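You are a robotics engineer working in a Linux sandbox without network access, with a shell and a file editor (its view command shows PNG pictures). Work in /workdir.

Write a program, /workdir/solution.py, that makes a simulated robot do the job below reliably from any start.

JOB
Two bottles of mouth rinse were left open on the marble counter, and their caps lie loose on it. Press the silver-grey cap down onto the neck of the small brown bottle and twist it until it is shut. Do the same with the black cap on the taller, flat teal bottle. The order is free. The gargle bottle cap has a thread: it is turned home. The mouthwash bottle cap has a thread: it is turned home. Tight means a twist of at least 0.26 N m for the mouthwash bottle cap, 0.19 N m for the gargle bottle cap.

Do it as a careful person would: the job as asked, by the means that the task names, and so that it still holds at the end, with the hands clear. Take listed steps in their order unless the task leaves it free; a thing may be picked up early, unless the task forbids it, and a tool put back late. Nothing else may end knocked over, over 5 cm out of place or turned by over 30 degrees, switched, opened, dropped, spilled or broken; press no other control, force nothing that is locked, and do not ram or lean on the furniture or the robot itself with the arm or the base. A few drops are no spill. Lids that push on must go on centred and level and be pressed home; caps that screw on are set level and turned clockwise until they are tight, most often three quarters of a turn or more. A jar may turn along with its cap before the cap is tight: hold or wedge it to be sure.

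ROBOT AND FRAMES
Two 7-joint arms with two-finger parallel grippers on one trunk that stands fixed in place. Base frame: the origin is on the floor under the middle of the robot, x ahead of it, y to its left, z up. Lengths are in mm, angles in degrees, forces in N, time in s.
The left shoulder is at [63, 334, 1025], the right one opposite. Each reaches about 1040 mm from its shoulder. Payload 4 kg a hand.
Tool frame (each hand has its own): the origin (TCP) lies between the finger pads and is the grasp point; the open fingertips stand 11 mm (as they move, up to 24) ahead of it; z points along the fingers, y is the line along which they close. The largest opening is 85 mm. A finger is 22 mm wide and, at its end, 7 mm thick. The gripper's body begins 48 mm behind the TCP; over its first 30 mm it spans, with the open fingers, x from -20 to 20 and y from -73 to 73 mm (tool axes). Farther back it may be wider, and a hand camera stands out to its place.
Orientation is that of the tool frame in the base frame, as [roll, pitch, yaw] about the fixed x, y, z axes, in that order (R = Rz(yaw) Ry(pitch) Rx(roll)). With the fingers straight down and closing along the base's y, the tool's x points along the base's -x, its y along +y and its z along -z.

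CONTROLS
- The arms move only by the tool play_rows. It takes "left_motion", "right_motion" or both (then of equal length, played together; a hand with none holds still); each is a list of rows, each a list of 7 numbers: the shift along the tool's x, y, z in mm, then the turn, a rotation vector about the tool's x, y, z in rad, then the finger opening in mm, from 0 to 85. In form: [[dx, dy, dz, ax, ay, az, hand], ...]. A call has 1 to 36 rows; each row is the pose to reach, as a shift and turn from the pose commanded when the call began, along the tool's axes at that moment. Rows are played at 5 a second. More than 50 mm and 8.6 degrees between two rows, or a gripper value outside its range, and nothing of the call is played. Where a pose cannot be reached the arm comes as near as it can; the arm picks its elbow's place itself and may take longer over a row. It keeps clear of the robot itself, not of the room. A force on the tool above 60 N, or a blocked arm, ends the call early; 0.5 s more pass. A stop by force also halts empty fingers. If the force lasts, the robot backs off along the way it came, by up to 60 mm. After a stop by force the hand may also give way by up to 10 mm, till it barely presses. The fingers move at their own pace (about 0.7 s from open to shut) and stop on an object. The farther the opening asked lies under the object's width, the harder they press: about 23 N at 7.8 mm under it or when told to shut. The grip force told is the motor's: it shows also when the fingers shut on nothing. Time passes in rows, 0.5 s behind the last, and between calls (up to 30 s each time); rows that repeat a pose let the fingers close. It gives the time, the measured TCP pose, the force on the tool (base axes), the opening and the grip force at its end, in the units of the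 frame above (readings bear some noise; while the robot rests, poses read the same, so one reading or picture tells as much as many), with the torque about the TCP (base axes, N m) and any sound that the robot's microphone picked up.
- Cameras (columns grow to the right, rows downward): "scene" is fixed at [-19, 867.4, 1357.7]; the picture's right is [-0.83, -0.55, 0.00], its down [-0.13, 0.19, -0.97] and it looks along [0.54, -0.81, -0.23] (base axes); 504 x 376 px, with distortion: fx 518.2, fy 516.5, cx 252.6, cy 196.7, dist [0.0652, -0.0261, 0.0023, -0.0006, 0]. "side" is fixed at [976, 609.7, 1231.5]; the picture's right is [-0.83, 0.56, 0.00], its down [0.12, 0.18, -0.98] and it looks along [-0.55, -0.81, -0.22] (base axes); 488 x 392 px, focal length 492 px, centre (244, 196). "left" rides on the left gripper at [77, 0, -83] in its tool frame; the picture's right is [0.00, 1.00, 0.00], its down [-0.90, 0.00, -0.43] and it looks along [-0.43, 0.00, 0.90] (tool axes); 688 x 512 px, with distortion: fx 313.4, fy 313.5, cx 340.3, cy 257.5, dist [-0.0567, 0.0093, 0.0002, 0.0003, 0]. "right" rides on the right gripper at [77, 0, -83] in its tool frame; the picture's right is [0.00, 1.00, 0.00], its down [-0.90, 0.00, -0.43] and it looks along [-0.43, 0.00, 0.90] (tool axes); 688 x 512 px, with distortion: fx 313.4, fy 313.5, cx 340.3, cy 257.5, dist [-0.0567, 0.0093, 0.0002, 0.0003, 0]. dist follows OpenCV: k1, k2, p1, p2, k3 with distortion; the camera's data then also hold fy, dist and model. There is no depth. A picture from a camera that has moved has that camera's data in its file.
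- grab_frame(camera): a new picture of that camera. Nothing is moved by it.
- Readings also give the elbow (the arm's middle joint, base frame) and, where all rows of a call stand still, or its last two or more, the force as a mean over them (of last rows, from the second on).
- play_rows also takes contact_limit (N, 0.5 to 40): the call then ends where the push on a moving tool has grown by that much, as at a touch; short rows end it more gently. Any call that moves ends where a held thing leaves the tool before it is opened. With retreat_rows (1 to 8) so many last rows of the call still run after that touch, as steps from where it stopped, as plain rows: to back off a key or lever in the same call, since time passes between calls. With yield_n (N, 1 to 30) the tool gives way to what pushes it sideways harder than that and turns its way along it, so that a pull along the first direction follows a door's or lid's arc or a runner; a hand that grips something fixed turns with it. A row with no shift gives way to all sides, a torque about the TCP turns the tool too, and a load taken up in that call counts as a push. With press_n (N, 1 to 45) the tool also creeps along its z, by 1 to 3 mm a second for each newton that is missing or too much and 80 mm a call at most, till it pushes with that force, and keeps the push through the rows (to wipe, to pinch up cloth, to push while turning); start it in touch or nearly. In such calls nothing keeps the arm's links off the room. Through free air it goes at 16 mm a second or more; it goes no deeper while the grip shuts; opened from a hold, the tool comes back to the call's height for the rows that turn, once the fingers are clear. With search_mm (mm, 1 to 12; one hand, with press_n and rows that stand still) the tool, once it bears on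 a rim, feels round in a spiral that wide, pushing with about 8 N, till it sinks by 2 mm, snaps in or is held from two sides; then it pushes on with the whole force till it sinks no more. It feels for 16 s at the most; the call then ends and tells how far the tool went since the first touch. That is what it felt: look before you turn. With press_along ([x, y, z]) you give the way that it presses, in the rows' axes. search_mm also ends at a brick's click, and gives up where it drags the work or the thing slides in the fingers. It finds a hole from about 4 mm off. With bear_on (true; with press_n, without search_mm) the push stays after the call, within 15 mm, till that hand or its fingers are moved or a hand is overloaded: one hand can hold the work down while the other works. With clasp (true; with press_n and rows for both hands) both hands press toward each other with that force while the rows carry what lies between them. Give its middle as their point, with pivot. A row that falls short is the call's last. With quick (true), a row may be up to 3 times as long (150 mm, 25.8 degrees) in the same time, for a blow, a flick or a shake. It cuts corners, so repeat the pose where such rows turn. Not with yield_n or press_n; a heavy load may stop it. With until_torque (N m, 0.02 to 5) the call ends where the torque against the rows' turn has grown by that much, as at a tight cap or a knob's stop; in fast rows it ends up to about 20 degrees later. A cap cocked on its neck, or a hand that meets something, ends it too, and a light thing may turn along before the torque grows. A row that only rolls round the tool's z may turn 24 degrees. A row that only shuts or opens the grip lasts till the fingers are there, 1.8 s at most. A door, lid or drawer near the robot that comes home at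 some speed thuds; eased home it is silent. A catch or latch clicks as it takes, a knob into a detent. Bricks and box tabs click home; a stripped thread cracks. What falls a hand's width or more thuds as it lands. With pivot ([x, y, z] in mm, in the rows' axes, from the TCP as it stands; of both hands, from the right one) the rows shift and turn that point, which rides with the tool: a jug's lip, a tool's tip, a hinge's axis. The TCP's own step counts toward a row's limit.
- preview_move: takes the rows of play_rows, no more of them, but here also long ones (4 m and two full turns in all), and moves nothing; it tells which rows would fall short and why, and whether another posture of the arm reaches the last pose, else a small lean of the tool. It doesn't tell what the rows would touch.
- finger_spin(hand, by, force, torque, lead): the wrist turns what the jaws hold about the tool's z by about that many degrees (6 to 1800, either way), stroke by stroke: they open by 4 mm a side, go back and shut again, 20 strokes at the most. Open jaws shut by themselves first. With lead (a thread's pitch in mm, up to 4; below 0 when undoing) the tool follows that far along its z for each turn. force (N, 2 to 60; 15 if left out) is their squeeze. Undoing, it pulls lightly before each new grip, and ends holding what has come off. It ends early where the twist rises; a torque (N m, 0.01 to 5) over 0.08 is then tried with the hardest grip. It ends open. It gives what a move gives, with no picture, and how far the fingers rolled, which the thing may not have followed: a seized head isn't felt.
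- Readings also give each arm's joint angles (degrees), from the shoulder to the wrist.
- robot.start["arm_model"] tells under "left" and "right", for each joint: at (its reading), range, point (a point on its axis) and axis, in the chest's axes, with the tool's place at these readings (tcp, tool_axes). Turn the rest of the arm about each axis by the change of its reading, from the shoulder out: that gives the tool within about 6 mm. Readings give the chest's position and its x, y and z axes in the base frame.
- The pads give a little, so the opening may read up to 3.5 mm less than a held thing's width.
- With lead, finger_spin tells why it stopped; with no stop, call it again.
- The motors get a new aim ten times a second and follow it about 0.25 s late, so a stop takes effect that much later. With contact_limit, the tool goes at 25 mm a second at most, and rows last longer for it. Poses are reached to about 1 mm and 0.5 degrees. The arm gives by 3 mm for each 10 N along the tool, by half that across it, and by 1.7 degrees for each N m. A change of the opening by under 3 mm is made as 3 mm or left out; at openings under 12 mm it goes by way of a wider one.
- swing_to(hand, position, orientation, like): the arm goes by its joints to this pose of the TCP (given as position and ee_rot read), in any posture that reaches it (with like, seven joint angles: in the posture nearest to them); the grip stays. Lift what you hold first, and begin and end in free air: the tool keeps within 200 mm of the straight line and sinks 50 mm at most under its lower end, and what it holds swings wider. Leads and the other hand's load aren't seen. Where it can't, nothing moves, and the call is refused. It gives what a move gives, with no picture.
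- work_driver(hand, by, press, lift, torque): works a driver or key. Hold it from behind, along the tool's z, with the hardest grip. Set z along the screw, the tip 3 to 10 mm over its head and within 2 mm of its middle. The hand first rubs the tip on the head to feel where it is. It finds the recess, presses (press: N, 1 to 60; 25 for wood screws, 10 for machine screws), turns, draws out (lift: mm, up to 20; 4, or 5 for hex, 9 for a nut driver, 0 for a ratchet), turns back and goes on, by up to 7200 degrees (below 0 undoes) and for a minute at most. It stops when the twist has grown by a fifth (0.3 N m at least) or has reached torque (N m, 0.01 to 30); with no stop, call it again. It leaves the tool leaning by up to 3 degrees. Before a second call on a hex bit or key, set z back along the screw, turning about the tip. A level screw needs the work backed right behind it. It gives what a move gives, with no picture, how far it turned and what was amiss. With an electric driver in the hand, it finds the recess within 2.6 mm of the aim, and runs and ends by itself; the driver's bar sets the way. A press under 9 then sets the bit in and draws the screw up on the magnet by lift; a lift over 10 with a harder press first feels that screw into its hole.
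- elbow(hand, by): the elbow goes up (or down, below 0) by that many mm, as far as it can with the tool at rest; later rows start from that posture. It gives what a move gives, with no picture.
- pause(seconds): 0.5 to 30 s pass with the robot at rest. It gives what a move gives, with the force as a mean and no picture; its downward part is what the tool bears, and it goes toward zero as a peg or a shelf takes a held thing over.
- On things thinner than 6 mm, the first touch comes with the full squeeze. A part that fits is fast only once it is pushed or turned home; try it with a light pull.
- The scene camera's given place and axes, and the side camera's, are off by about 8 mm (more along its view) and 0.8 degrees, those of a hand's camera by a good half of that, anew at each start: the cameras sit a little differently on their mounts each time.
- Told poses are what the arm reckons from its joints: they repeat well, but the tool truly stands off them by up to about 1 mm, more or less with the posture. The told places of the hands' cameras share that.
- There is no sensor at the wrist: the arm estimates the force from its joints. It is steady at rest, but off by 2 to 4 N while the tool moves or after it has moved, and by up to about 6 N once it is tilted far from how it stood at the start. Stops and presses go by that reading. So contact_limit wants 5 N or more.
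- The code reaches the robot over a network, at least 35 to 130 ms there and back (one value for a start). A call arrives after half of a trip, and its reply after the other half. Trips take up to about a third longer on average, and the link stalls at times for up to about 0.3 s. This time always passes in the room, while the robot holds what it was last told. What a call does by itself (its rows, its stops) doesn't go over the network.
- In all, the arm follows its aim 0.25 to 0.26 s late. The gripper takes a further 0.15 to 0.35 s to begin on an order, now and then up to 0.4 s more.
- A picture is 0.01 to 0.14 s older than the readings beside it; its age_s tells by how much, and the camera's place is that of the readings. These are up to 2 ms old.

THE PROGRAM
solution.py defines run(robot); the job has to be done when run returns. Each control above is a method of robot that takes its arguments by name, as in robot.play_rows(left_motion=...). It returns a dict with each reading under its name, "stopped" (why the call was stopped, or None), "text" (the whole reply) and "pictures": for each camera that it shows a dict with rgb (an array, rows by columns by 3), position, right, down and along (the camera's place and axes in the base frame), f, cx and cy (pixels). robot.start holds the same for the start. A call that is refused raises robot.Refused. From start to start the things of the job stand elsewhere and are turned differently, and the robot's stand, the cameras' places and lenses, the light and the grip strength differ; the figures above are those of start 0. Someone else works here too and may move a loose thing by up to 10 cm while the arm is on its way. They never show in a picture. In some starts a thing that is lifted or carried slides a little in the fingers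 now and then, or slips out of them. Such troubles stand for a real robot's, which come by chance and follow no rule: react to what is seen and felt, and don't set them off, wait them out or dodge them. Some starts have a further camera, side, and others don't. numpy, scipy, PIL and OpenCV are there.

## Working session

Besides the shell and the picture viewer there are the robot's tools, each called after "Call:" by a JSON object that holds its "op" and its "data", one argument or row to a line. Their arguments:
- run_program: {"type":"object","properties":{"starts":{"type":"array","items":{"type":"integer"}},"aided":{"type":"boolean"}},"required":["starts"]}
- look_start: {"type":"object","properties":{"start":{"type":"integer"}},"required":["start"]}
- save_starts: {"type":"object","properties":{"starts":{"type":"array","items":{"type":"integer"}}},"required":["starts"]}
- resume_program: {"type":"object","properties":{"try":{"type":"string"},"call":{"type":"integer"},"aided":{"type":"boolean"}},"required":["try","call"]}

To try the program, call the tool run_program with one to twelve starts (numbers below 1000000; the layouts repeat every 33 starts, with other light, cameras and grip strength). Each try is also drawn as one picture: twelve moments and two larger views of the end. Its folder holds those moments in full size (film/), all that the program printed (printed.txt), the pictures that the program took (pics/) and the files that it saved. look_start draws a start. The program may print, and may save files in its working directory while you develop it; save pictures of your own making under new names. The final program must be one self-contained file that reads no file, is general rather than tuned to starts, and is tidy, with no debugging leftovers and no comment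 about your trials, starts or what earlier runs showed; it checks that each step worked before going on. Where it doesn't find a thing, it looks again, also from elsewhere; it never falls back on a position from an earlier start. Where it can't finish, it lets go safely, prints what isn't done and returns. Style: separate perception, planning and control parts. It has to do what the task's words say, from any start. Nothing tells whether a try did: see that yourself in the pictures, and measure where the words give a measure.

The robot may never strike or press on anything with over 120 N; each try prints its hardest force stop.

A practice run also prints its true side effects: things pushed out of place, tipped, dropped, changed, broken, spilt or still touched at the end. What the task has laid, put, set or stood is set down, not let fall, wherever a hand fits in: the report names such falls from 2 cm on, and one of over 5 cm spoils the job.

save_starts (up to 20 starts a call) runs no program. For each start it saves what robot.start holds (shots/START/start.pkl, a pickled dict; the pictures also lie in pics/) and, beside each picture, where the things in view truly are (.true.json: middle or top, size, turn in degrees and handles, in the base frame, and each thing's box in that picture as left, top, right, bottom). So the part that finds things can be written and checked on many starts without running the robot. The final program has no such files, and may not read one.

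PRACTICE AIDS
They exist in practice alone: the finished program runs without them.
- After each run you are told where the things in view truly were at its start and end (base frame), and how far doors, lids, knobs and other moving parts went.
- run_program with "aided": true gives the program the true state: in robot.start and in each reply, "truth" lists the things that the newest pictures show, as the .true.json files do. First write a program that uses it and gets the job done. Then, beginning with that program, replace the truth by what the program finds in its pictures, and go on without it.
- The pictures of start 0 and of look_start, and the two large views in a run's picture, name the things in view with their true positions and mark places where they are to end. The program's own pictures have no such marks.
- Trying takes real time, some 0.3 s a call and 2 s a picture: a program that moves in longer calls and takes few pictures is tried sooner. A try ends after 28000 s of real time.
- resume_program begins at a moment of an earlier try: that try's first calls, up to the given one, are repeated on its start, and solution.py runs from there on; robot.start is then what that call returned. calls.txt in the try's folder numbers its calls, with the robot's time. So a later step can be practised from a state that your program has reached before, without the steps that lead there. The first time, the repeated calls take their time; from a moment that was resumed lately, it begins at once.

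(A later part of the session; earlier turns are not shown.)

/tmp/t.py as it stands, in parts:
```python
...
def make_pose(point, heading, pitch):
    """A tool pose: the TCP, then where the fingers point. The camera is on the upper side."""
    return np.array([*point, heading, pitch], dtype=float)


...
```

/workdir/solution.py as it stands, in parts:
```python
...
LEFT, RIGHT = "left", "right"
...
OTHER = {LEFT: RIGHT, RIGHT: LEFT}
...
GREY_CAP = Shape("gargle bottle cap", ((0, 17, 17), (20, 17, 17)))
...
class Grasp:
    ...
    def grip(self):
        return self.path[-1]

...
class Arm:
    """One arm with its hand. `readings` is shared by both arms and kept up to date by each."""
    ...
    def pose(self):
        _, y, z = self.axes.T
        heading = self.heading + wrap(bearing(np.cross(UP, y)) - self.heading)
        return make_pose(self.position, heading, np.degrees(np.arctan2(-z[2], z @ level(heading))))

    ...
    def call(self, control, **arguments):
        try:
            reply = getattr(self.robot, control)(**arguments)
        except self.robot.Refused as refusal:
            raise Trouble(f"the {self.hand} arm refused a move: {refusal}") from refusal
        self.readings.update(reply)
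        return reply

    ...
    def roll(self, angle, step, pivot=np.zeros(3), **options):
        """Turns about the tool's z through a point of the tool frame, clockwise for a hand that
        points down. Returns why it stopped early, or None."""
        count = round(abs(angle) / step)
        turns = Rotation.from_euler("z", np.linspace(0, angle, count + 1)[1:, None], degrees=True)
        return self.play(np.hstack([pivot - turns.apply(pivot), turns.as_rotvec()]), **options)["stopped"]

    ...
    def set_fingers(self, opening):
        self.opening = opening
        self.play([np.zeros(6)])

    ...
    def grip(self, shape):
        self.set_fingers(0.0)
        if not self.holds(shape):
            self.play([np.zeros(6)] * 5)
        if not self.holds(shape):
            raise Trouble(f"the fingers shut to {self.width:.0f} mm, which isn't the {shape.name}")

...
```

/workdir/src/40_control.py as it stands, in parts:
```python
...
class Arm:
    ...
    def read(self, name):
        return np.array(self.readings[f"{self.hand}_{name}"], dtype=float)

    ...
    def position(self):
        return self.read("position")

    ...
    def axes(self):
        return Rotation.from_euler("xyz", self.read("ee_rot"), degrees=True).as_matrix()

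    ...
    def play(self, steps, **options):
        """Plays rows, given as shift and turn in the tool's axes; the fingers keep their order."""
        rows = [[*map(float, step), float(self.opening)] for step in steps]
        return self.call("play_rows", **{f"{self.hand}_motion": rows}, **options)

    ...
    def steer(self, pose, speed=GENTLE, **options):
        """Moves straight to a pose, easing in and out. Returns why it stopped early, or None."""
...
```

```bash
cd /workdir && sed -n '232,262p;604,619p;848,862p' runs/013_start0/log.txt | cut -c1-260
```

```text
254 survey PIC left g[681,181,904]y96t0 m[781,-56,945]y-97t0 gC[681,181,968]y-79t0 mC[700,-170,860]y180t0
255 474s survey/swing l  p [ 499.9  320.3 1180.1] F [-1.1  1.5  1.3] Mz -0.26 -0.12 w 85.1 j [-10 -10  -9 104  -2  46   1] 
256 476s survey r  p [ 539.1 -149.3 1135.2] F [-0.5  1.1 -1.4] Mz -0.28 -0.13 w 85.1 j [ -6  -1 -34 111  33  25 -43] 
258 survey PIC right g[681,181,904]y96t0 m[781,-56,945]y-97t0 gC[681,181,968]y-79t0 mC[700,-170,860]y180t0
259 479s survey r  p [ 639.6 -110.  1150.1] F [-0.8  1.9 -1.1] Mz -0.22 -0.14 w 84.7 j [  9  30 -34  57  31  77 -38] 
261 survey PIC right g[681,181,904]y96t0 m[781,-56,945]y-97t0 mC[700,-170,860]y180t0 gC[681,181,968]y-79t0
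262 484s survey r  p [ 659.9 -289.5 1150.4] F [ 0.8  2.1 -1.4] Mz -0.22 -0.21 w 84.7 j [-43  42 -68  61   9  71  51] 
264 survey PIC right g[681,181,904]y96t0 m[781,-56,945]y-97t0 gC[681,181,968]y-79t0 mC[700,-170,860]y180t0
265 489s survey/swing r  p [ 499.9 -319.8 1180.4] F [-0.3  1.   0.3] Mz -0.14 -0.2 w 85.1 j [-10 -10 -10 104  -2  46   1] 
    world 849.4 620.0 g+[681.5 180.2]-8 m[780.2 -56. ]82 mC[ 700.2 -169.5]0
266 524s shift/take/swing r  p [ 619.8 -269.7 1170.1] F [-0.6  1.2 -0.4] Mz -0.43 -0.16 w 85.1 j [ -6   6  -2 128  32 -38 -22] 
267 525s shift/take/set_fingers r  p [ 619.8 -269.9 1170.4] F [-0.7  1.4 -0.4] Mz -0.45 -0.15 w 85.1 j [ -6   6  -2 128  32 -38 -22] 
268 528s shift/take r  p [ 739.9 -130.6 1138.5] F [ 0.6  1.4 -0.9] Mz -0.24 -0.21 w 84.7 j [ -2  36   2  66 119 -63 -93] 
270 shift/take PIC right g[681,181,904]y96t0 m[781,-56,945]y-97t0 mC[700,-170,860]y180t0 gC[681,181,968]y-79t0
271 531s shift/take r  p [ 738.8 -131.6 1096.5] F [ 0.7  3.3 -0.3] Mz -0.31 -0.21 w 85.1 j [ -3  37   1  71 116 -60 -86] 
273 shift/take PIC right g[681,181,904]y96t0 m[781,-56,945]y-97t0 mC[700,-170,860]y180t0 gC[681,181,968]y-79t0
274 534s shift/take r  p [ 739.2 -131.5 1052.1] F [ 0.9  2.2 -0.5] Mz -0.2 -0.22 w 84.7 j [ -4  40   0  75 113 -56 -80] 
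276 shift/take/aim PIC right g[681,181,904]y96t0 m[781,-56,945]y-97t0 mC[700,-170,860]y180t0 gC[681,181,968]y-79t0
    track mouthwash bottle moved [0.2 0.  0. ] 1.5 err [-0.5  0.  -0.6] e 0.55 c 0.36
277 538s shift/take r {'contact_limit': 14.0} p [ 756.7  -99.2 1024.8] F [ 1.1  2.5 -1.5] Mz -0.2 -0.21 w 84.7 j [  0  44   0  72 113 -54 -80] 
279 shift/take/aim PIC right g[681,181,904]y96t0 m[781,-56,945]y-97t0 mC[700,-170,860]y180t0 gC[681,181,968]y-79t0
    track mouthwash bottle moved [ 0.2 -0.5  0. ] 0.0 err [-0.2 -0.5 -0.6] e 0.54 c 0.37
280 542s shift/take r {'contact_limit': 14.0} p [774.6 -68.2 997.9] F [ 0.3  3.  -1.3] Mz -0.34 -0.22 w 84.7 j [  2  49  -1  68 112 -52 -79] 
282 shift/take/aim PIC right g[681,181,904]y96t0 m[781,-56,945]y-97t0 mC[700,-170,860]y180t0 gC[681,181,968]y-79t0
    track mouthwash bottle moved [ 0.8  1.  -1.8] 1.5 err [ 0.5  0.5 -2.3] e 0.55 c 0.64
283 546s shift/take/close_on r  p [775.3 -68.2 996.4] F [ 1.1  1.7 -1.6] Mz -0.28 -0.22 w 84.7 j [  2  50  -1  66 113 -54 -80] 
284 548s shift/take/close_on/grip/set_fingers r  p [775.4 -68.6 996.9] F [-0.3  1.   0.6] Mz -0.34 -0.22 w 47.3 j [  2  50  -1  66 113 -54 -80] 
285 550s shift/take/close_on/grip r  p [775.3 -68.6 996.9] F [-0.5  1.1  1.1] Mz -0.36 -0.23 w 47.3 j [  2  50  -1  66 112 -54 -79] 
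>>> the fingers shut to 47 mm, which isn't the mouthwash bottle; letting go and looking again
286 551s let_go/withdraw/set_fingers r  p [775.5 -68.3 995.6] F [ 0.8  1.3 -1. ] Mz -0.27 -0.22 w 85.1 j [  2  50  -1  66 112 -54 -79] 
287 554s let_go/withdraw r  p [ 745.  -133.3 1051.7] F [ 1.2  1.6 -1.5] Mz -0.19 -0.18 w 85.1 j [ -5  42  -1  70 115 -60 -80] 
    held_cap (array([679.6, 179.7, 974.9]), array([  0.8,   0.7, -25.5]))
661 1226s start_thread/centre l {'contact_limit': 14.0} p [ 678.7  179.  1000.8] F [  3.5   0.3 -16.4] Mz -0.21 -0.51 w 33.7 j [ 10  52 -14  35  11  95 -58] 
663 start_thread/centre PIC right g[680,181,920]y94t2 m[670,-242,945]y-22t0 gC[679,179,985]y-82t1 mC[670,-242,1050]y-48t0
665 start_thread/centre PIC left g[680,181,920]y94t2 m[670,-242,945]y-22t0 gC[679,179,984]y-82t1 mC[670,-242,1050]y-48t0
    held_cap (array([678.9, 179.2, 974.9]), array([  0.6,   0.5, -25.8]))
666 1229s start_thread/centre l {'contact_limit': 14.0} p [ 679.1  179.3 1000.6] F [  1.2   1.2 -16.5] Mz -0.17 -0.57 w 33.7 j [  9  52 -15  34  11  95 -58] 
668 start_thread/centre PIC right g[681,181,920]y94t1 m[670,-242,945]y-22t0 gC[679,180,985]y-82t1 mC[670,-242,1050]y-48t0
670 start_thread/centre PIC left g[681,181,920]y94t2 m[670,-242,945]y-22t0 gC[679,180,984]y-82t1 mC[670,-242,1050]y-48t0
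    held_cap (array([679.2, 179.4, 974.4]), array([  0.6,   0.5, -25.6]))
671 1233s start_thread/centre l {'contact_limit': 14.0} p [678.8 178.9 999.3] F [  1.6   1.4 -14.4] Mz -0.04 -0.67 w 33.7 j [  9  52 -15  34  11  96 -58] 
673 start_thread/centre PIC right g[680,181,920]y94t1 m[670,-242,945]y-22t0 gC[679,180,984]y-82t1 mC[670,-242,1050]y-48t0
675 start_thread/centre PIC left g[680,181,920]y94t2 m[670,-242,945]y-22t0 gC[679,180,984]y-82t1 mC[670,-242,1050]y-48t0
    held_cap (array([678.9, 179.2, 973.9]), array([  0.3,   0.3, -25.7]))
676 1238s start_thread/centre l {'contact_limit': 14.0} p [679.1 178.5 998.1] F [ 1.4 -0.3 -4.2] Mz -0.09 -0.59 w 33.7 j [  9  53 -14  33  10  96 -57] ['stops so far: 1', 'stopped in row 2 (left hand): the arm was blocked; the commanded pose is now the measure
>>> the left hand was stopped: stopped in row 2 (left hand): the arm was blocked; the commanded pose is now the measured one; letting go and looking again
677 1240s let_go/withdraw/set_down l {'contact_limit': 10.0} p [678.8 179.4 993.7] F [0.1 0.7 1.9] Mz -0.06 -0.47 w 33.7 j [  9  52 -14  35  10  94 -57] ['stops so far: 1', "stopped in row 7 (left hand): the force on the tool changed by as much as was asked; t
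932 1664s start_thread/centre l {'contact_limit': 14.0} p [ 678.6  179.8 1000.8] F [  2.7   1.8 -18.7] Mz -0.06 -0.6 w 33.7 j [  9  52 -15  35  12  95 -58] ['stops so far: 1']
934 start_thread/centre PIC right g[680,181,920]y94t2 m[779,-53,945]y-81t0 gC[679,180,985]y-82t1 mC[779,-53,1050]y-109t0
936 start_thread/centre PIC left g[680,181,920]y94t2 m[779,-53,945]y-81t0 gC[679,180,985]y-82t1 mC[779,-53,1050]y-109t0
    held_cap (array([678.7, 179.9, 974.7]), array([  0.2,   0.2, -25.5]))
937 1668s start_thread/centre l {'contact_limit': 14.0} p [ 677.9  180.  1000.4] F [  4.1   1.3 -16.9] Mz -0.01 -0.56 w 33.7 j [  9  52 -16  35  12  95 -58] ['stops so far: 1']
939 start_thread/centre PIC right g[679,181,920]y94t2 m[779,-53,945]y-81t0 gC[678,180,985]y-82t1 mC[779,-53,1050]y-109t0
941 start_thread/centre PIC left g[679,181,920]y94t2 m[779,-53,945]y-81t0 gC[678,180,984]y-82t2 mC[779,-53,1050]y-109t0
    held_cap (array([677.8, 179.9, 974.4]), array([  0.1,   0.1, -25.6]))
942 1671s start_thread/centre l {'contact_limit': 14.0} p [ 678.2  179.9 1000.5] F [  3.7   2.8 -17.6] Mz -0.08 -0.47 w 33.7 j [  9  52 -16  34  11  95 -58] ['stops so far: 1']
944 start_thread/centre PIC right g[679,181,920]y94t2 m[779,-53,945]y-81t0 gC[678,180,984]y-82t1 mC[779,-53,1050]y-109t0
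946 start_thread/centre PIC left g[679,181,920]y94t2 m[779,-53,945]y-81t0 gC[678,180,984]y-82t2 mC[779,-53,1050]y-109t0
    held_cap (array([678. , 179.7, 974.4]), array([  0. ,   0. , -25.6]))
947 1676s start_thread/centre l {'contact_limit': 14.0} p [678.5 179.4 999.1] F [ 0.   0.1 -3.4] Mz -0.03 -0.47 w 33.7 j [  9  53 -15  33  11  96 -58] ['stops so far: 2', 'stopped in row 2 (left hand): the arm was blocked; the commanded pose is now the measure
>>> the left hand was stopped: stopped in row 2 (left hand): the arm was blocked; the commanded pose is now the measured one; letting go and looking again
948 1678s let_go/withdraw/set_down l {'contact_limit': 10.0} p [678.2 179.7 994.6] F [ 0.9 -0.2  2.6] Mz -0.05 -0.57 w 33.7 j [  9  52 -15  36  10  94 -58] ['stops so far: 2', "stopped in row 8 (left hand): the force on the tool changed by as much as was asked
```

```bash
cd /workdir
cat > tools/x.sh <<'E'
#!/bin/bash
cd /workdir; cat src/*.py tools/$1.py > solution.py
E
chmod +x tools/x.sh
cat > tools/x1.py <<'E'

def run(robot):
    rd = dict(robot.start)
    cap = LEFT if rd['left_position'][2] > rd['right_position'][2] else RIGHT
    c, h = Arm(robot, cap, rd), Arm(robot, OTHER[cap], rd)
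    c.opening = 62.0
    name = 'gargle bottle' if h.width > 48 else 'mouthwash bottle'
    f = open('x.txt', 'w')
    def show(tag, pic=False):
        t = ''
        if pic:
            T = {t['name']: t for t in robot.grab_frame(camera=h.hand)['truth']}
            t = f"cap {T[name + ' cap']['yaw']} z {T[name + ' cap']['centre'][2]} bottle {T[name]['yaw']}"
        print(tag, f"Mz c {c.twist:.2f} h {h.twist:.2f} yaw c {c.pose[3]:.2f} h {h.pose[3]:.2f} w {c.width}", t, file=f, flush=True)
    show('start', True)
    r = c.call('finger_spin', hand=cap, by=540, force=20, torque=0.05, lead=3)
    print(r['text'][-300:], file=f)
    show('spun', True)
    c.grip(GREY_CAP)
    show('grip', True)
    for i in range(24):
        c.roll(1.5, 1.5)
        show(i, i % 3 == 2)
        if h.twist < -1.1: break
    c.set_fingers(62.0)
    show('open', True)
    c.call('pause', seconds=1)
    show('open', False)
E
tools/x.sh x1; sed -n '84,87p' runs/013_start0/calls.txt | cut -c1-150; grep -n 'tighten' runs/013_start8/log.txt | cut -c1-120 | head -40
```

```text
84 146.0 s play_rows
85 150.1 s play_rows
86 168.1 s finger_spin
87 169.5 s play_rows
75:85 142s tighten/set_fingers l  p [645.5  80.9 985.7] F [-0.3 -0.7  0.7] Mz -0.06 0.63 w 62.4 j [ 15  52 -27  40  21  
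76:86 146s tighten l  p [646.3  80.2 980.7] F [-0.5 -0.8 -1.7] Mz -0.09 0.65 w 62.4 j [ 18  51 -16  40  13  90 -59] 
77:87 175s tighten l  p [645.9  80.3 980.9] F [ 0.1 -0.6 -2. ] Mz 0.01 0.6 w 49.3 j [ 16  52 -21  40  16  90   1] ['fing
78:88 177s tighten/borne_twist/grip/set_fingers l  p [645.9  80.3 981. ] F [ 0.6  0.2 -2. ] Mz 0.0 0.61 w 33.6 j [ 16  5
79:89 178s tighten/borne_twist/roll l {'until_torque': 0.31} p [646.1  80.3 981. ] F [ 0.9 -0.5 -1.4] Mz 0.1 0.51 w 33.6
80:90 179s tighten/borne_twist/set_fingers l  p [646.1  80.3 981. ] F [ 0.8 -0.7 -1.6] Mz -0.03 0.64 w 62.4 j [ 16  52 -
81:91 191s tighten l  p [645.8  80.1 981.2] F [-0.6  0.1 -1.3] Mz 0.09 0.75 w 49.6 j [ 17  52 -21  40  17  91   6] ['fin
82:92 193s tighten/borne_twist/grip/set_fingers l  p [645.8  80.3 981.5] F [-0.6  0.4 -0.8] Mz 0.07 0.72 w 33.6 j [ 17  
83:93 194s tighten/borne_twist/roll l {'until_torque': 0.31} p [646.   80.  981.5] F [ 0.1  0.  -0.8] Mz 0.21 0.55 w 33.
84:94 196s tighten/borne_twist/set_fingers l  p [646.   80.  981.5] F [-0.1  0.2 -0.9] Mz 0.08 0.69 w 62.4 j [ 17  52 -2
85:95 209s tighten l  p [646.   80.1 981.8] F [-2.6 -1.5 -0.6] Mz 0.05 0.81 w 49.9 j [ 16  52 -24  40  19  91  26] ['fin
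86:96 210s tighten/borne_twist/grip/set_fingers l  p [646.   80.1 981.9] F [-2.1 -1.1 -0.2] Mz 0.04 0.82 w 33.3 j [ 16  
87:97 212s tighten/borne_twist/roll l {'until_torque': 0.31} p [646.   79.9 981.9] F [-0.5 -1.  -0.6] Mz 0.15 0.58 w 33.
88:98 213s tighten/borne_twist/set_fingers l  p [646.   79.9 981.9] F [-0.3 -0.7 -0.8] Mz 0.04 0.69 w 62.1 j [ 16  52 -2
190:210 370s tighten/set_fingers l  p [642.7 100.4 985.5] F [ 0.2 -1.  -1.4] Mz -0.04 0.94 w 61.4 j [ 14  50 -24  43  19
191:211 374s tighten l  p [644.6  98.7 988.5] F [-0.4 -1.  -1.2] Mz -0.04 0.97 w 61.4 j [ 17  49 -14  43  10  89 -66] 
192:212 386s tighten l  p [644.9 100.  989.8] F [-0.6 -2.3 -1.3] Mz 0.02 0.56 w 50.9 j [ 17  50 -14  41  11  90 -62] ['f
193:213 388s tighten/borne_twist/grip/set_fingers l  p [644.8 100.3 989.8] F [-1.1 -1.8 -1.5] Mz 0.0 0.6 w 33.3 j [ 17  
194:214 389s tighten/borne_twist/roll l {'until_torque': 0.31} p [645.1 100.2 989.7] F [-0.9 -2.8 -1.9] Mz 0.11 0.68 w 3
195:215 390s tighten/borne_twist/set_fingers l  p [645.1 100.1 989.8] F [-1.8 -2.8 -0.8] Mz -0.01 1.01 w 62.7 j [ 17  50
196:216 403s tighten l  p [645.1 100.  990.7] F [-0.4 -0.5 -0.4] Mz 0.0 1.07 w 50.6 j [ 17  50 -15  41  12  90 -55] ['fi
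197:217 404s tighten/borne_twist/grip/set_fingers l  p [645.2 100.1 990.8] F [-0.6  0.1 -0.8] Mz 0.01 1.06 w 33.6 j [ 17
198:218 405s tighten/borne_twist/roll l {'until_torque': 0.31} p [645.2 100.1 990.9] F [ 0.8 -2.1 -0.5] Mz 0.4 0.64 w 33
199:219 407s tighten/borne_twist/set_fingers l  p [645.2 100.1 990.8] F [ 0.7 -1.4 -0.7] Mz 0.1 1.12 w 62.4 j [ 17  50 -
200:220 408s tighten l  p [ 645.3  100.3 1013.3] F [ 0.2 -3.1 -1.2] Mz -0.04 1.13 w 62.4 j [ 17  49 -15  38  11  94 -54]
376:420 735s tighten/set_fingers r  p [ 616.3  -60.9 1068.1] F [ 1.9 -0.3  0.5] Mz 0.14 -0.16 w 62.4 j [ 24  47  -4  30 
377:421 739s tighten r  p [ 616.4  -58.6 1062.5] F [ 1.5 -1.6 -1.1] Mz 0.05 -0.17 w 62.4 j [ 23  49 -11  29   9 103 -48]
378:422 778s tighten r  p [ 615.5  -59.6 1062.4] F [ 1.7 -1.2  1.1] Mz 0.21 -0.02 w 49.9 j [ 22  48 -13  30  10 102  -6]
379:423 780s tighten/borne_twist/grip/set_fingers r  p [ 615.5  -59.6 1062.5] F [ 1.7 -1.   1.1] Mz 0.19 0.03 w 33.3 j [
380:424 781s tighten/borne_twist/roll r {'until_torque': 0.38} p [ 615.5  -59.6 1062.5] F [ 2.2 -0.8  0.7] Mz 0.16 -0.13
381:425 782s tighten/borne_twist/set_fingers r  p [ 615.5  -59.6 1062.5] F [ 1.8 -0.8  0.8] Mz 0.1 -0.16 w 62.4 j [ 22  
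382:426 797s tighten r  p [ 615.8  -59.7 1062.6] F [ 0.  -0.8  0.3] Mz 0.07 0.39 w 49.6 j [ 24  48  -8  31   6 101 -34] 
383:427 799s tighten/borne_twist/grip/set_fingers r  p [ 615.8  -59.5 1062.8] F [-0.2 -1.3  0.1] Mz 0.03 0.4 w 33.6 j [ 
384:428 800s tighten/borne_twist/roll r {'until_torque': 0.38} p [ 615.8  -59.8 1062.8] F [ 1.1 -1.4  1.1] Mz 0.05 -0.06
385:429 802s tighten/borne_twist/set_fingers r  p [ 615.8  -59.8 1062.8] F [ 1.1 -0.9  1.2] Mz -0.1 0.08 w 62.4 j [ 24  
386:430 803s tighten r  p [ 615.3  -59.3 1084.6] F [ 1.  -0.7 -0.5] Mz -0.05 0.11 w 62.4 j [ 24  49  -7  24   6 107 -35]
```

Call:
{"op": "resume_program", "data": {
  "try": "013_start0",
  "call": 85,
  "aided": true
}}

```text
start 0: the program ran to its end; ended at 194 s after 40 calls; force stops 0; side effects: gargle is still touched; picture: runs/014_start0/film.png
truly, at the start (base frame, mm): gargle bottle middle [781.0, 68.0, 904.0], turned 112.0 degrees; mouthwash bottle middle [781.0, -56.0, 945.0], turned -97.0 degrees
truly, at the end (base frame, mm): gargle bottle middle [668.0, 80.0, 904.0], turned 102.0 degrees; mouthwash bottle middle [781.0, -56.0, 945.0], turned -97.0 degrees; gargle bottle cap middle [668.0, 80.0, 968.0], turned -73.0 degrees; heated roller middle [800.0, 225.0, 881.0], turned 180.0 degrees; mouthwash bottle cap middle [700.0, -170.0, 860.0], turned 180.0 degrees; nail care drawer middle [798.0, -10.0, 698.0], slid to 0.0 (shut 0.0, open 320.0); roller case button middle [942.0, 115.0, 892.0], slid to -0.0 (shut 0.0, open 2.0); face towel middle [762.0, 403.0, 853.0], its own corners [[663.0, 506.0, 853.0], [657.0, 309.0, 853.0], [856.0, 302.0, 853.0], [862.0, 500.0, 853.0]], 100% lying open; facial steamer switch middle [979.0, -85.0,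 875.0], turned to -7.0 degrees (shut -7.0, open 7.0); heated roller case middle [1005.0, 185.0, 894.0], turned -90.0 degrees; roller case lid middle [1018.0, 185.0, 960.0], turned to -0.0 degrees (shut 0.0, open 100.0); facial steamer middle [1036.0, -55.0, 965.0], turned -90.0 degrees; straightener arm middle [866.0, -265.0, 897.0], turned to 9.0 degrees (shut 0.0, open 9.0); hair straightener middle [873.0, -265.0, 861.0], turned -90.0 degrees; wax warmer dial middle [926.0, 435.0, 887.0], turned to 0.0 degrees (shut 0.0, open 180.0)
truly, parts that move: developer bottle pump slides from 0 (shut) to 12 (open) mm: -0 at the start, -0 to -0 on the way, -0 at the end; roller case button slides from 0 (shut) to 2 (open) mm: -0 at the start, -0 to -0 on the way, -0 at the end; roller case lid turns from 0 (shut) to 100 (open) degrees: -0 at the start, -0 to -0 on the way, -0 at the end; wax warmer dial turns from 0 (shut) to 180 (open) degrees: 0 at the start, 0 to 0 on the way, 0 at the end; straightener arm turns from 0 (shut) to 9 (open) degrees: 9 at the start, 9 to 9 on the way, 9 at the end; facial steamer switch turns from -7 (shut) to 7 (open) degrees: -7 at the start, -7 to -7 on the way, -7 at the end; kettle lid turns from 0 (shut) to 82 (open) degrees: -0 at the start, -0 to -0 on the way, -0 at the end; nail care drawer slides from 0 (shut) to 320 (open) mm: 0 at the start, 0 to 0 on the way, 0 at the end
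```

```bash
cd /workdir && cat runs/014_start0/x.txt
```

```text
start Mz c -0.11 h -0.22 yaw c -9.80 h -9.90 w 62.0 cap 93.0 z 970.0 bottle 103.0
: 23.2
right_joint angles: [66.5, 63.3, 16.6, 83.5, -85.3, -57.8, 31.9]
right_elbow: [215.0, 13.1, 1213.1]
chest position: [0.0, -0.2, 1024.9]
chest axes: [[1.0, 0.0, 0.0], [0.0, 1.0, 0.0], [0.0, 0.0, 1.0]]
fingers rolled: 143.0
strokes: 3
stopped: the twist at the wrist rose to the torque asked for
spun Mz c -0.03 h -0.09 yaw c -95.10 h -9.90 w 49.5 cap -53.0 z 969.0 bottle 102.0
grip Mz c -0.05 h -0.10 yaw c -95.10 h -9.90 w 34.1 cap -53.0 z 969.0 bottle 102.0
0 Mz c 0.13 h -0.29 yaw c -96.10 h -10.10 w 34.1 
1 Mz c 0.17 h -0.30 yaw c -97.80 h -10.20 w 34.1 
2 Mz c 0.25 h -0.31 yaw c -99.00 h -10.20 w 34.1 cap -57.0 z 969.0 bottle 102.0
3 Mz c 0.25 h -0.34 yaw c -100.70 h -10.20 w 34.1 
4 Mz c 0.23 h -0.36 yaw c -101.80 h -10.20 w 34.1 
5 Mz c 0.15 h -0.38 yaw c -103.40 h -10.30 w 34.1 cap -62.0 z 969.0 bottle 102.0
6 Mz c 0.20 h -0.39 yaw c -105.00 h -10.30 w 34.1 
7 Mz c 0.19 h -0.42 yaw c -106.40 h -10.30 w 34.1 
8 Mz c 0.17 h -0.42 yaw c -107.70 h -10.40 w 34.1 cap -66.0 z 968.0 bottle 102.0
9 Mz c 0.13 h -0.46 yaw c -109.40 h -10.40 w 34.1 
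10 Mz c 0.18 h -0.46 yaw c -110.90 h -10.40 w 34.1 
11 Mz c 0.19 h -0.46 yaw c -112.40 h -10.40 w 34.1 cap -71.0 z 968.0 bottle 102.0
12 Mz c 0.15 h -0.47 yaw c -113.90 h -10.50 w 34.1 
13 Mz c 0.23 h -0.47 yaw c -115.40 h -10.50 w 34.1 
14 Mz c 0.24 h -0.54 yaw c -116.60 h -10.70 w 34.1 cap -74.0 z 968.0 bottle 102.0
15 Mz c 0.30 h -0.54 yaw c -118.00 h -10.70 w 33.7 
16 Mz c 0.23 h -0.55 yaw c -119.70 h -10.60 w 33.7 
17 Mz c 0.11 h -0.44 yaw c -121.30 h -10.50 w 33.7 cap -74.0 z 968.0 bottle 102.0
18 Mz c 0.15 h -0.46 yaw c -122.60 h -10.50 w 33.7 
19 Mz c 0.29 h -0.50 yaw c -124.20 h -10.60 w 33.2 
20 Mz c 0.32 h -0.62 yaw c -125.70 h -10.71 w 33.2 cap -75.0 z 968.0 bottle 102.0
21 Mz c 0.43 h -0.66 yaw c -127.00 h -10.81 w 33.2 
22 Mz c 0.45 h -0.71 yaw c -128.50 h -10.90 w 33.2 
23 Mz c 0.58 h -0.76 yaw c -129.90 h -11.00 w 33.7 cap -75.0 z 968.0 bottle 101.0
open Mz c -0.10 h -0.22 yaw c -130.90 h -9.90 w 62.5 cap -73.0 z 968.0 bottle 102.0
open Mz c -0.10 h -0.24 yaw c -130.90 h -9.90 w 62.5 
```

```bash
cd /workdir && cat > tools/x2.py <<'E'

TILT, ASIDE = 10.0, 0.0
def run(robot):
    rd = dict(robot.start)
    c, h = Arm(robot, LEFT, rd), Arm(robot, RIGHT, rd)
    c.opening = 0.0
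    name = 'gargle bottle'
    f = open('x.txt', 'w')
    def show(tag, pic=False):
        t = ''
        if pic:
            T = {t['name']: t for t in robot.grab_frame(camera=h.hand)['truth']}
            t = f"cap {T[name + ' cap']['yaw']} {T[name + ' cap']['centre']} tilt {T[name + ' cap'].get('tilt')} bottle {T[name]['yaw']} {T[name]['centre']} {T[name].get('tilt')}"
        print(tag, f"z {c.position[2]} F {c.read('force')} Mz c {c.twist:.2f} h {h.twist:.2f} yaw c {c.pose[3]:.2f} h {h.pose[3]:.2f} w {c.width}", t, file=f, flush=True)
    show('start', True)
    rim = np.array([0, 0, 25.0]); home = c.pose
    c.roll(-52, 8.0, rim)
    turn = Rotation.from_euler('y', TILT, degrees=True)
    for k in (1, 2):
        half = Rotation.from_euler('y', TILT / 2, degrees=True)
        c.play([np.hstack([rim - half.apply(rim) + (ASIDE / 2, 0, 0), half.as_rotvec()])] * 2)
    show('tilted', True)
    c.play([np.zeros(6)] * 14, press_n=8.0, press_along=[float(v) for v in -c.axes[2]])
    show('pressed', True)
    up = -c.axes[2]
    turns = Rotation.from_rotvec(np.radians(np.linspace(0, 104, 14)[1:, None]) * up)
    c.play(np.hstack([rim - turns.apply(rim), turns.as_rotvec()]), press_n=8.0, press_along=[float(v) for v in up])
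    show('turned', True)
    z = c.position[2]
    c.set_fingers(62.0)
    show('open', True)
    c.heading = home[3]
    for _ in range(3): c.steer(make_pose((*home[:2], z), home[3], 90.0))
    show('centred', True)
    r = c.call('finger_spin', hand=LEFT, by=360, force=20, torque=0.05, lead=3)
    print(r['text'][-120:], [k for k in r if not k.startswith(('left', 'right'))], file=f)
    show('spun', True)
    c.grip(GREY_CAP)
    for i in range(12):
        c.roll(3, 1.5)
        show(i, i % 4 == 3)
    c.set_fingers(62.0)
    show('open', True)
E
tools/x.sh x2; sed -n '76,79p' runs/013_start0/calls.txt
```

```text
76 129.1 s grab_frame
77 130.3 s pause
78 130.4 s grab_frame
79 132.5 s play_rows
```

Call:
{"op": "resume_program", "data": {
  "try": "013_start0",
  "call": 78,
  "aided": true
}}

```text
start 0: the program ran to its end; ended at 199 s after 35 calls; force stops 0; side effects: gargle is still touched; picture: runs/015_start0/film.png
truly, at the start (base frame, mm): gargle bottle middle [781.0, 68.0, 904.0], turned 112.0 degrees; mouthwash bottle middle [781.0, -56.0, 945.0], turned -97.0 degrees
truly, at the end (base frame, mm): gargle bottle middle [669.0, 80.0, 904.0], turned 103.0 degrees; mouthwash bottle middle [781.0, -56.0, 945.0], turned -97.0 degrees; gargle bottle cap middle [669.0, 80.0, 968.0], turned -178.0 degrees; heated roller middle [800.0, 225.0, 881.0], turned 180.0 degrees; mouthwash bottle cap middle [700.0, -170.0, 860.0], turned 180.0 degrees; nail care drawer middle [798.0, -10.0, 698.0], slid to 0.0 (shut 0.0, open 320.0); roller case button middle [942.0, 115.0, 892.0], slid to -0.0 (shut 0.0, open 2.0); face towel middle [762.0, 403.0, 853.0], its own corners [[663.0, 506.0, 853.0], [657.0, 309.0, 853.0], [856.0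, 302.0, 853.0], [862.0, 500.0, 853.0]], 100% lying open; facial steamer switch middle [979.0, -85.0, 875.0], turned to -7.0 degrees (shut -7.0, open 7.0); heated roller case middle [1005.0, 185.0, 894.0], turned -90.0 degrees; roller case lid middle [1018.0, 185.0, 960.0], turned to -0.0 degrees (shut 0.0, open 100.0); facial steamer middle [1036.0, -55.0, 965.0], turned -90.0 degrees; straightener arm middle [866.0, -265.0, 897.0], turned to 9.0 degrees (shut 0.0, open 9.0); hair straightener middle [873.0, -265.0, 861.0], turned -90.0 degrees; roller drawer middle [790.0, -10.0, 486.0], slid to 0.0 (shut 0.0, open 320.0)
truly, parts that move: developer bottle pump slides from 0 (shut) to 12 (open) mm: -0 at the start, -0 to -0 on the way, -0 at the end; roller case button slides from 0 (shut) to 2 (open) mm: -0 at the start, -0 to -0 on the way, -0 at the end; roller case lid turns from 0 (shut) to 100 (open) degrees: -0 at the start, -0 to -0 on the way, -0 at the end; wax warmer dial turns from 0 (shut) to 180 (open) degrees: 0 at the start, 0 to 0 on the way, 0 at the end; straightener arm turns from 0 (shut) to 9 (open) degrees: 9 at the start, 9 to 9 on the way, 9 at the end; facial steamer switch turns from -7 (shut) to 7 (open) degrees: -7 at the start, -7 to -7 on the way, -7 at the end; kettle lid turns from 0 (shut) to 82 (open) degrees: -0 at the start, -0 to -0 on the way, -0 at the end; nail care drawer slides from 0 (shut) to 320 (open) mm: 0 at the start, 0 to 0 on the way, 0 at the end
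```

```bash
cd /workdir && cat runs/015_start0/x.txt
```

```text
start z 1005.5 F [1.3 1.8 0.4] Mz c -0.05 h -0.27 yaw c -9.50 h -10.00 w 33.2 cap 145.0 [668.0, 79.0, 991.0] tilt 0 bottle 103.0 [668.0, 79.0, 904.0] 0
tilted z 1005.2 F [-2.1  0.8 -0.6] Mz c -0.22 h -0.31 yaw c 42.38 h -9.90 w 33.2 cap -163.0 [666.0, 79.0, 991.0] tilt 10 bottle 103.0 [668.0, 79.0, 904.0] 0
pressed z 987.6 F [-0.3  2.   7.9] Mz c -0.05 h -0.37 yaw c 42.35 h -9.91 w 33.2 cap -163.0 [667.0, 78.0, 973.0] tilt 10 bottle 103.0 [668.0, 79.0, 904.0] 0
turned z 987.4 F [-2.1  3.3  7.6] Mz c -0.05 h -0.21 yaw c -61.58 h -9.90 w 33.2 cap 93.0 [667.0, 80.0, 973.0] tilt 10 bottle 103.0 [668.0, 79.0, 904.0] 0
open z 987.4 F [-1.2  2.   2.9] Mz c -0.04 h -0.25 yaw c -61.58 h -9.90 w 62.0 cap 92.0 [668.0, 79.0, 971.0] tilt 0 bottle 103.0 [668.0, 79.0, 904.0] 0
centred z 988.2 F [ 0.5  0.9 -0.1] Mz c -0.22 h -0.25 yaw c -9.70 h -9.90 w 62.0 cap 92.0 [668.0, 79.0, 971.0] tilt 0 bottle 103.0 [668.0, 79.0, 904.0] 0
.0, 0.0], [0.0, 0.0, 1.0]]
fingers rolled: 244.0
strokes: 4
stopped: the twist at the wrist rose to the torque asked for ['stopped', 'text', 'time', 'chest position', 'chest axes', 'fingers rolled', 'strokes', 'truth', 'pictures']
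spun z 986.1 F [-1.8  3.5 -0.7] Mz c -0.15 h -0.38 yaw c -17.10 h -9.90 w 49.5 cap -156.0 [669.0, 80.0, 969.0] tilt 0 bottle 103.0 [669.0, 80.0, 904.0] 0
0 z 986.1 F [ 0.4 -0.5  0.4] Mz c -0.02 h -0.55 yaw c -19.90 h -10.10 w 34.1 
1 z 986.1 F [ 0.6  1.  -1.2] Mz c 0.12 h -0.59 yaw c -23.10 h -10.20 w 34.1 
2 z 986.1 F [-0.2  1.1  0. ] Mz c 0.04 h -0.60 yaw c -25.90 h -10.30 w 34.1 
3 z 986.0 F [-1.4 -0.4  0.3] Mz c 0.17 h -0.65 yaw c -28.70 h -10.40 w 34.1 cap -167.0 [669.0, 80.0, 969.0] tilt 0 bottle 102.0 [669.0, 80.0, 904.0] 0
4 z 986.0 F [-0.1  0.5  0.7] Mz c 0.24 h -0.70 yaw c -31.70 h -10.40 w 34.1 
5 z 986.0 F [-2.4 -1.8  0.5] Mz c 0.09 h -0.73 yaw c -34.70 h -10.50 w 34.1 
6 z 985.9 F [0.3 1.3 0.7] Mz c 0.06 h -0.72 yaw c -37.70 h -10.50 w 34.1 
7 z 985.9 F [-1.3 -0.1 -0.5] Mz c 0.07 h -0.76 yaw c -40.60 h -10.50 w 34.1 cap -179.0 [669.0, 80.0, 968.0] tilt 0 bottle 102.0 [669.0, 80.0, 904.0] 0
8 z 985.9 F [-0.6 -0.7  2. ] Mz c 0.31 h -0.81 yaw c -43.60 h -10.60 w 33.7 
9 z 985.9 F [ 0.7 -0.3 -0.2] Mz c 0.15 h -0.73 yaw c -46.70 h -10.50 w 33.7 
10 z 986.0 F [0.6 1.2 0.2] Mz c 0.36 h -0.87 yaw c -49.40 h -10.70 w 33.2 
11 z 986.0 F [0.3 1.3 0.3] Mz c 0.39 h -0.96 yaw c -52.20 h -10.80 w 33.2 cap -179.0 [668.0, 80.0, 968.0] tilt 0 bottle 102.0 [668.0, 80.0, 904.0] 0
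open z 986.1 F [ 0.3  0.8 -0.2] Mz c -0.16 h -0.37 yaw c -53.20 h -9.80 w 62.0 cap -178.0 [669.0, 80.0, 968.0] tilt 0 bottle 103.0 [669.0, 80.0, 904.0] 0
```

```bash
cd /workdir && sed -i 's/^TILT, ASIDE = .*/TILT, ASIDE = 6.5, 0.0/' tools/x2.py && tools/x.sh x2
```

```text
(no output)
```

Call:
{"op": "resume_program", "data": {
  "try": "013_start0",
  "call": 78,
  "aided": true
}}

```text
start 0: the program ran to its end; ended at 208 s after 35 calls; force stops 0; side effects: gargle is still touched; picture: runs/016_start0/film.png
truly, at the start (base frame, mm): gargle bottle middle [781.0, 68.0, 904.0], turned 112.0 degrees; mouthwash bottle middle [781.0, -56.0, 945.0], turned -97.0 degrees
truly, at the end (base frame, mm): gargle bottle middle [668.0, 80.0, 904.0], turned 103.0 degrees; mouthwash bottle middle [781.0, -56.0, 945.0], turned -97.0 degrees; gargle bottle cap middle [668.0, 80.0, 968.0], turned -177.0 degrees; heated roller middle [800.0, 225.0, 881.0], turned 180.0 degrees; mouthwash bottle cap middle [700.0, -170.0, 860.0], turned 180.0 degrees; nail care drawer middle [798.0, -10.0, 698.0], slid to 0.0 (shut 0.0, open 320.0); roller case button middle [942.0, 115.0, 892.0], slid to -0.0 (shut 0.0, open 2.0); face towel middle [762.0, 403.0, 853.0], its own corners [[663.0, 506.0, 853.0], [657.0, 309.0, 853.0], [856.0, 302.0, 853.0], [862.0, 500.0, 853.0]], 100% lying open; facial steamer switch middle [979.0, -85.0, 875.0], turned to -7.0 degrees (shut -7.0, open 7.0); heated roller case middle [1005.0, 185.0, 894.0], turned -90.0 degrees; roller case lid middle [1018.0, 185.0, 960.0], turned to -0.0 degrees (shut 0.0, open 100.0); facial steamer middle [1036.0, -55.0, 965.0], turned -90.0 degrees; straightener arm middle [866.0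, -265.0, 897.0], turned to 9.0 degrees (shut 0.0, open 9.0); hair straightener middle [873.0, -265.0, 861.0], turned -90.0 degrees
truly, parts that move: nail care drawer slides from 0 (shut) to 320 (open) mm: 0 at the start, 0 to 0 on the way, 0 at the end; roller case button slides from 0 (shut) to 2 (open) mm: -0 at the start, -0 to -0 on the way, -0 at the end; facial steamer switch turns from -7 (shut) to 7 (open) degrees: -7 at the start, -7 to -7 on the way, -7 at the end; roller case lid turns from 0 (shut) to 100 (open) degrees: -0 at the start, -0 to -0 on the way, -0 at the end; straightener arm turns from 0 (shut) to 9 (open) degrees: 9 at the start, 9 to 9 on the way, 9 at the end; roller drawer slides from 0 (shut) to 320 (open) mm: 0 at the start, 0 to 0 on the way, 0 at the end
```

```bash
cd /workdir && cat runs/016_start0/x.txt | cut -c1-170 | awk 'NR<14 || NR>20'; sed -i 's/^TILT, ASIDE = .*/TILT, ASIDE = 0.0, 5.5/' tools/x2.py && tools/x.sh x2
```

```text
start z 1005.3 F [1.3 1.8 0.4] Mz c -0.05 h -0.27 yaw c -9.50 h -10.00 w 33.2 cap 145.0 [668.0, 79.0, 991.0] tilt 0 bottle 103.0 [668.0, 79.0, 904.0] 0
tilted z 1005.5 F [-1.5  1.4 -0.5] Mz c -0.17 h -0.32 yaw c 42.11 h -9.90 w 33.2 cap -163.0 [667.0, 79.0, 991.0] tilt 7 bottle 103.0 [668.0, 79.0, 904.0] 0
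pressed z 987.1 F [-0.3 -0.1  7.5] Mz c -0.09 h -0.32 yaw c 42.19 h -9.90 w 33.2 cap -163.0 [667.0, 79.0, 973.0] tilt 7 bottle 103.0 [668.0, 79.0, 904.0] 0
turned z 986.9 F [-1.8  3.1  6.6] Mz c -0.01 h -0.44 yaw c -61.63 h -9.99 w 33.2 cap 93.0 [668.0, 80.0, 973.0] tilt 7 bottle 103.0 [668.0, 79.0, 904.0] 0
open z 986.9 F [-0.6  2.1 -0.5] Mz c -0.04 h -0.35 yaw c -61.63 h -9.90 w 62.0 cap 93.0 [668.0, 79.0, 971.0] tilt 0 bottle 103.0 [668.0, 79.0, 904.0] 0
centred z 987.0 F [1.1 1.9 1.3] Mz c -0.15 h -0.28 yaw c -9.60 h -9.90 w 62.0 cap 93.0 [668.0, 79.0, 971.0] tilt 0 bottle 103.0 [668.0, 79.0, 904.0] 0
.0, 0.0], [0.0, 0.0, 1.0]]
fingers rolled: 244.0
strokes: 6
stopped: the twist at the wrist rose to the torque asked for ['stopped', 'text', 'time', 'chest position', 'chest axes', 'fingers rolled', 'strokes', 'truth', 'pictures']
spun z 984.6 F [0.9 0.1 0.7] Mz c -0.13 h -0.30 yaw c -15.80 h -10.00 w 49.5 cap -155.0 [668.0, 80.0, 969.0] tilt 0 bottle 103.0 [668.0, 80.0, 904.0] 0
0 z 984.6 F [-0.6  0.3  1.7] Mz c 0.08 h -0.42 yaw c -18.50 h -10.10 w 34.1 
1 z 984.6 F [1.  0.3 0.3] Mz c 0.03 h -0.47 yaw c -21.30 h -10.20 w 34.1 
9 z 984.4 F [0.9 1.2 0.5] Mz c 0.10 h -0.57 yaw c -45.20 h -10.40 w 33.7 
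10 z 984.4 F [-1.5  0.   1.1] Mz c 0.27 h -0.65 yaw c -48.00 h -10.60 w 33.2 
11 z 984.4 F [1.1 1.5 1. ] Mz c 0.35 h -0.78 yaw c -50.80 h -10.80 w 33.2 cap -179.0 [668.0, 79.0, 968.0] tilt 0 bottle 102.0 [668.0, 79.0, 904.0] 0
open z 984.4 F [ 1.3  0.2 -1.2] Mz c -0.10 h -0.26 yaw c -51.80 h -9.90 w 62.0 cap -177.0 [668.0, 80.0, 968.0] tilt 0 bottle 103.0 [668.0, 80.0, 904.0] 0
```

Call:
{"op": "resume_program", "data": {
  "try": "013_start0",
  "call": 78,
  "aided": true
}}

```text
start 0: the program ran to its end; ended at 190 s after 35 calls; force stops 0; side effects: gargle is still touched; picture: runs/017_start0/film.png
truly, at the start (base frame, mm): gargle bottle middle [781.0, 68.0, 904.0], turned 112.0 degrees; mouthwash bottle middle [781.0, -56.0, 945.0], turned -97.0 degrees
truly, at the end (base frame, mm): gargle bottle middle [668.0, 79.0, 904.0], turned 102.0 degrees; mouthwash bottle middle [781.0, -56.0, 945.0], turned -97.0 degrees; gargle bottle cap middle [668.0, 79.0, 971.0], turned 63.0 degrees; heated roller middle [800.0, 225.0, 881.0], turned 180.0 degrees; mouthwash bottle cap middle [700.0, -170.0, 860.0], turned 180.0 degrees; nail care drawer middle [798.0, -10.0, 698.0], slid to 0.0 (shut 0.0, open 320.0); roller case button middle [942.0, 115.0, 892.0], slid to -0.0 (shut 0.0, open 2.0); face towel middle [762.0, 403.0, 853.0], its own corners [[663.0, 506.0, 853.0], [657.0, 309.0, 853.0], [856.0, 302.0, 853.0], [862.0, 500.0, 853.0]], 100% lying open; facial steamer switch middle [979.0, -85.0, 875.0], turned to -7.0 degrees (shut -7.0, open 7.0); heated roller case middle [1005.0, 185.0, 894.0], turned -90.0 degrees; roller case lid middle [1018.0, 185.0, 960.0], turned to -0.0 degrees (shut 0.0, open 100.0); facial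 steamer middle [1036.0, -55.0, 965.0], turned -90.0 degrees; straightener arm middle [866.0, -265.0, 897.0], turned to 9.0 degrees (shut 0.0, open 9.0); hair straightener middle [873.0, -265.0, 861.0], turned -90.0 degrees
truly, parts that move: nail care drawer slides from 0 (shut) to 320 (open) mm: 0 at the start, 0 to 0 on the way, 0 at the end; roller case button slides from 0 (shut) to 2 (open) mm: -0 at the start, -0 to -0 on the way, -0 at the end; facial steamer switch turns from -7 (shut) to 7 (open) degrees: -7 at the start, -7 to -7 on the way, -7 at the end; roller case lid turns from 0 (shut) to 100 (open) degrees: -0 at the start, -0 to -0 on the way, -0 at the end; straightener arm turns from 0 (shut) to 9 (open) degrees: 9 at the start, 9 to 9 on the way, 9 at the end; roller drawer slides from 0 (shut) to 320 (open) mm: 0 at the start, 0 to 0 on the way, 0 at the end
```

```bash
cd /workdir && cat runs/017_start0/x.txt | cut -c1-170 | awk 'NR<14 || NR>20'
```

```text
start z 1005.3 F [1.3 1.8 0.4] Mz c -0.05 h -0.27 yaw c -9.50 h -10.00 w 33.2 cap 145.0 [668.0, 79.0, 991.0] tilt 0 bottle 103.0 [668.0, 79.0, 904.0] 0
tilted z 1005.6 F [-0.8  1.4  0.3] Mz c -0.10 h -0.29 yaw c 42.10 h -9.90 w 33.2 cap -163.0 [672.0, 84.0, 991.0] tilt 0 bottle 103.0 [668.0, 79.0, 904.0] 0
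pressed z 982.1 F [ 1.  -0.5  7.7] Mz c -0.02 h -0.24 yaw c 42.10 h -9.90 w 33.2 cap -163.0 [672.0, 84.0, 968.0] tilt 1 bottle 103.0 [668.0, 79.0, 904.0] 0
turned z 982.1 F [-2.2  4.2  7.7] Mz c -0.05 h -0.25 yaw c -61.50 h -9.90 w 33.2 cap 93.0 [672.0, 82.0, 968.0] tilt 0 bottle 103.0 [668.0, 79.0, 904.0] 0
open z 982.4 F [-0.4  3.   0.4] Mz c -0.03 h -0.27 yaw c -61.50 h -9.90 w 62.0 cap 93.0 [672.0, 82.0, 968.0] tilt 0 bottle 103.0 [668.0, 79.0, 904.0] 0
centred z 981.6 F [1.  1.  0.8] Mz c -0.14 h -0.28 yaw c -9.60 h -9.90 w 62.0 cap 93.0 [672.0, 82.0, 968.0] tilt 0 bottle 103.0 [668.0, 79.0, 904.0] 0
on: [0.0, -0.2, 1024.9]
chest axes: [[1.0, 0.0, 0.0], [0.0, 1.0, 0.0], [0.0, 0.0, 1.0]]
fingers rolled: 360.0
strokes: 3 ['stopped', 'text', 'time', 'chest position', 'chest axes', 'fingers rolled', 'strokes', 'truth', 'pictures']
spun z 981.6 F [1.4 1.  2.2] Mz c -0.11 h -0.34 yaw c -189.50 h -9.90 w 49.9 cap 93.0 [671.0, 80.0, 968.0] tilt 0 bottle 102.0 [668.0, 79.0, 904.0] 0
0 z 981.5 F [-1.1 -0.5  0.1] Mz c -0.07 h -0.34 yaw c 167.30 h -9.90 w 33.2 
1 z 981.6 F [-0.9  1.3  1.6] Mz c -0.08 h -0.35 yaw c 164.60 h -9.90 w 33.2 
9 z 983.4 F [0.4 1.  4.4] Mz c -0.14 h -0.43 yaw c 141.90 h -9.90 w 33.2 
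10 z 983.4 F [ 0.6 -1.9  5.4] Mz c -0.10 h -0.36 yaw c 141.30 h -9.99 w 33.2 
11 z 983.4 F [ 2.6 -2.7  6.5] Mz c -0.10 h -0.31 yaw c 140.80 h -9.89 w 33.2 cap 63.0 [668.0, 80.0, 971.0] tilt 0 bottle 102.0 [668.0, 80.0, 904.0] 0
open z 983.3 F [1.1 1.1 0.6] Mz c -0.07 h -0.27 yaw c 140.80 h -9.90 w 62.0 cap 63.0 [668.0, 79.0, 971.0] tilt 0 bottle 102.0 [668.0, 79.0, 904.0] 0
```

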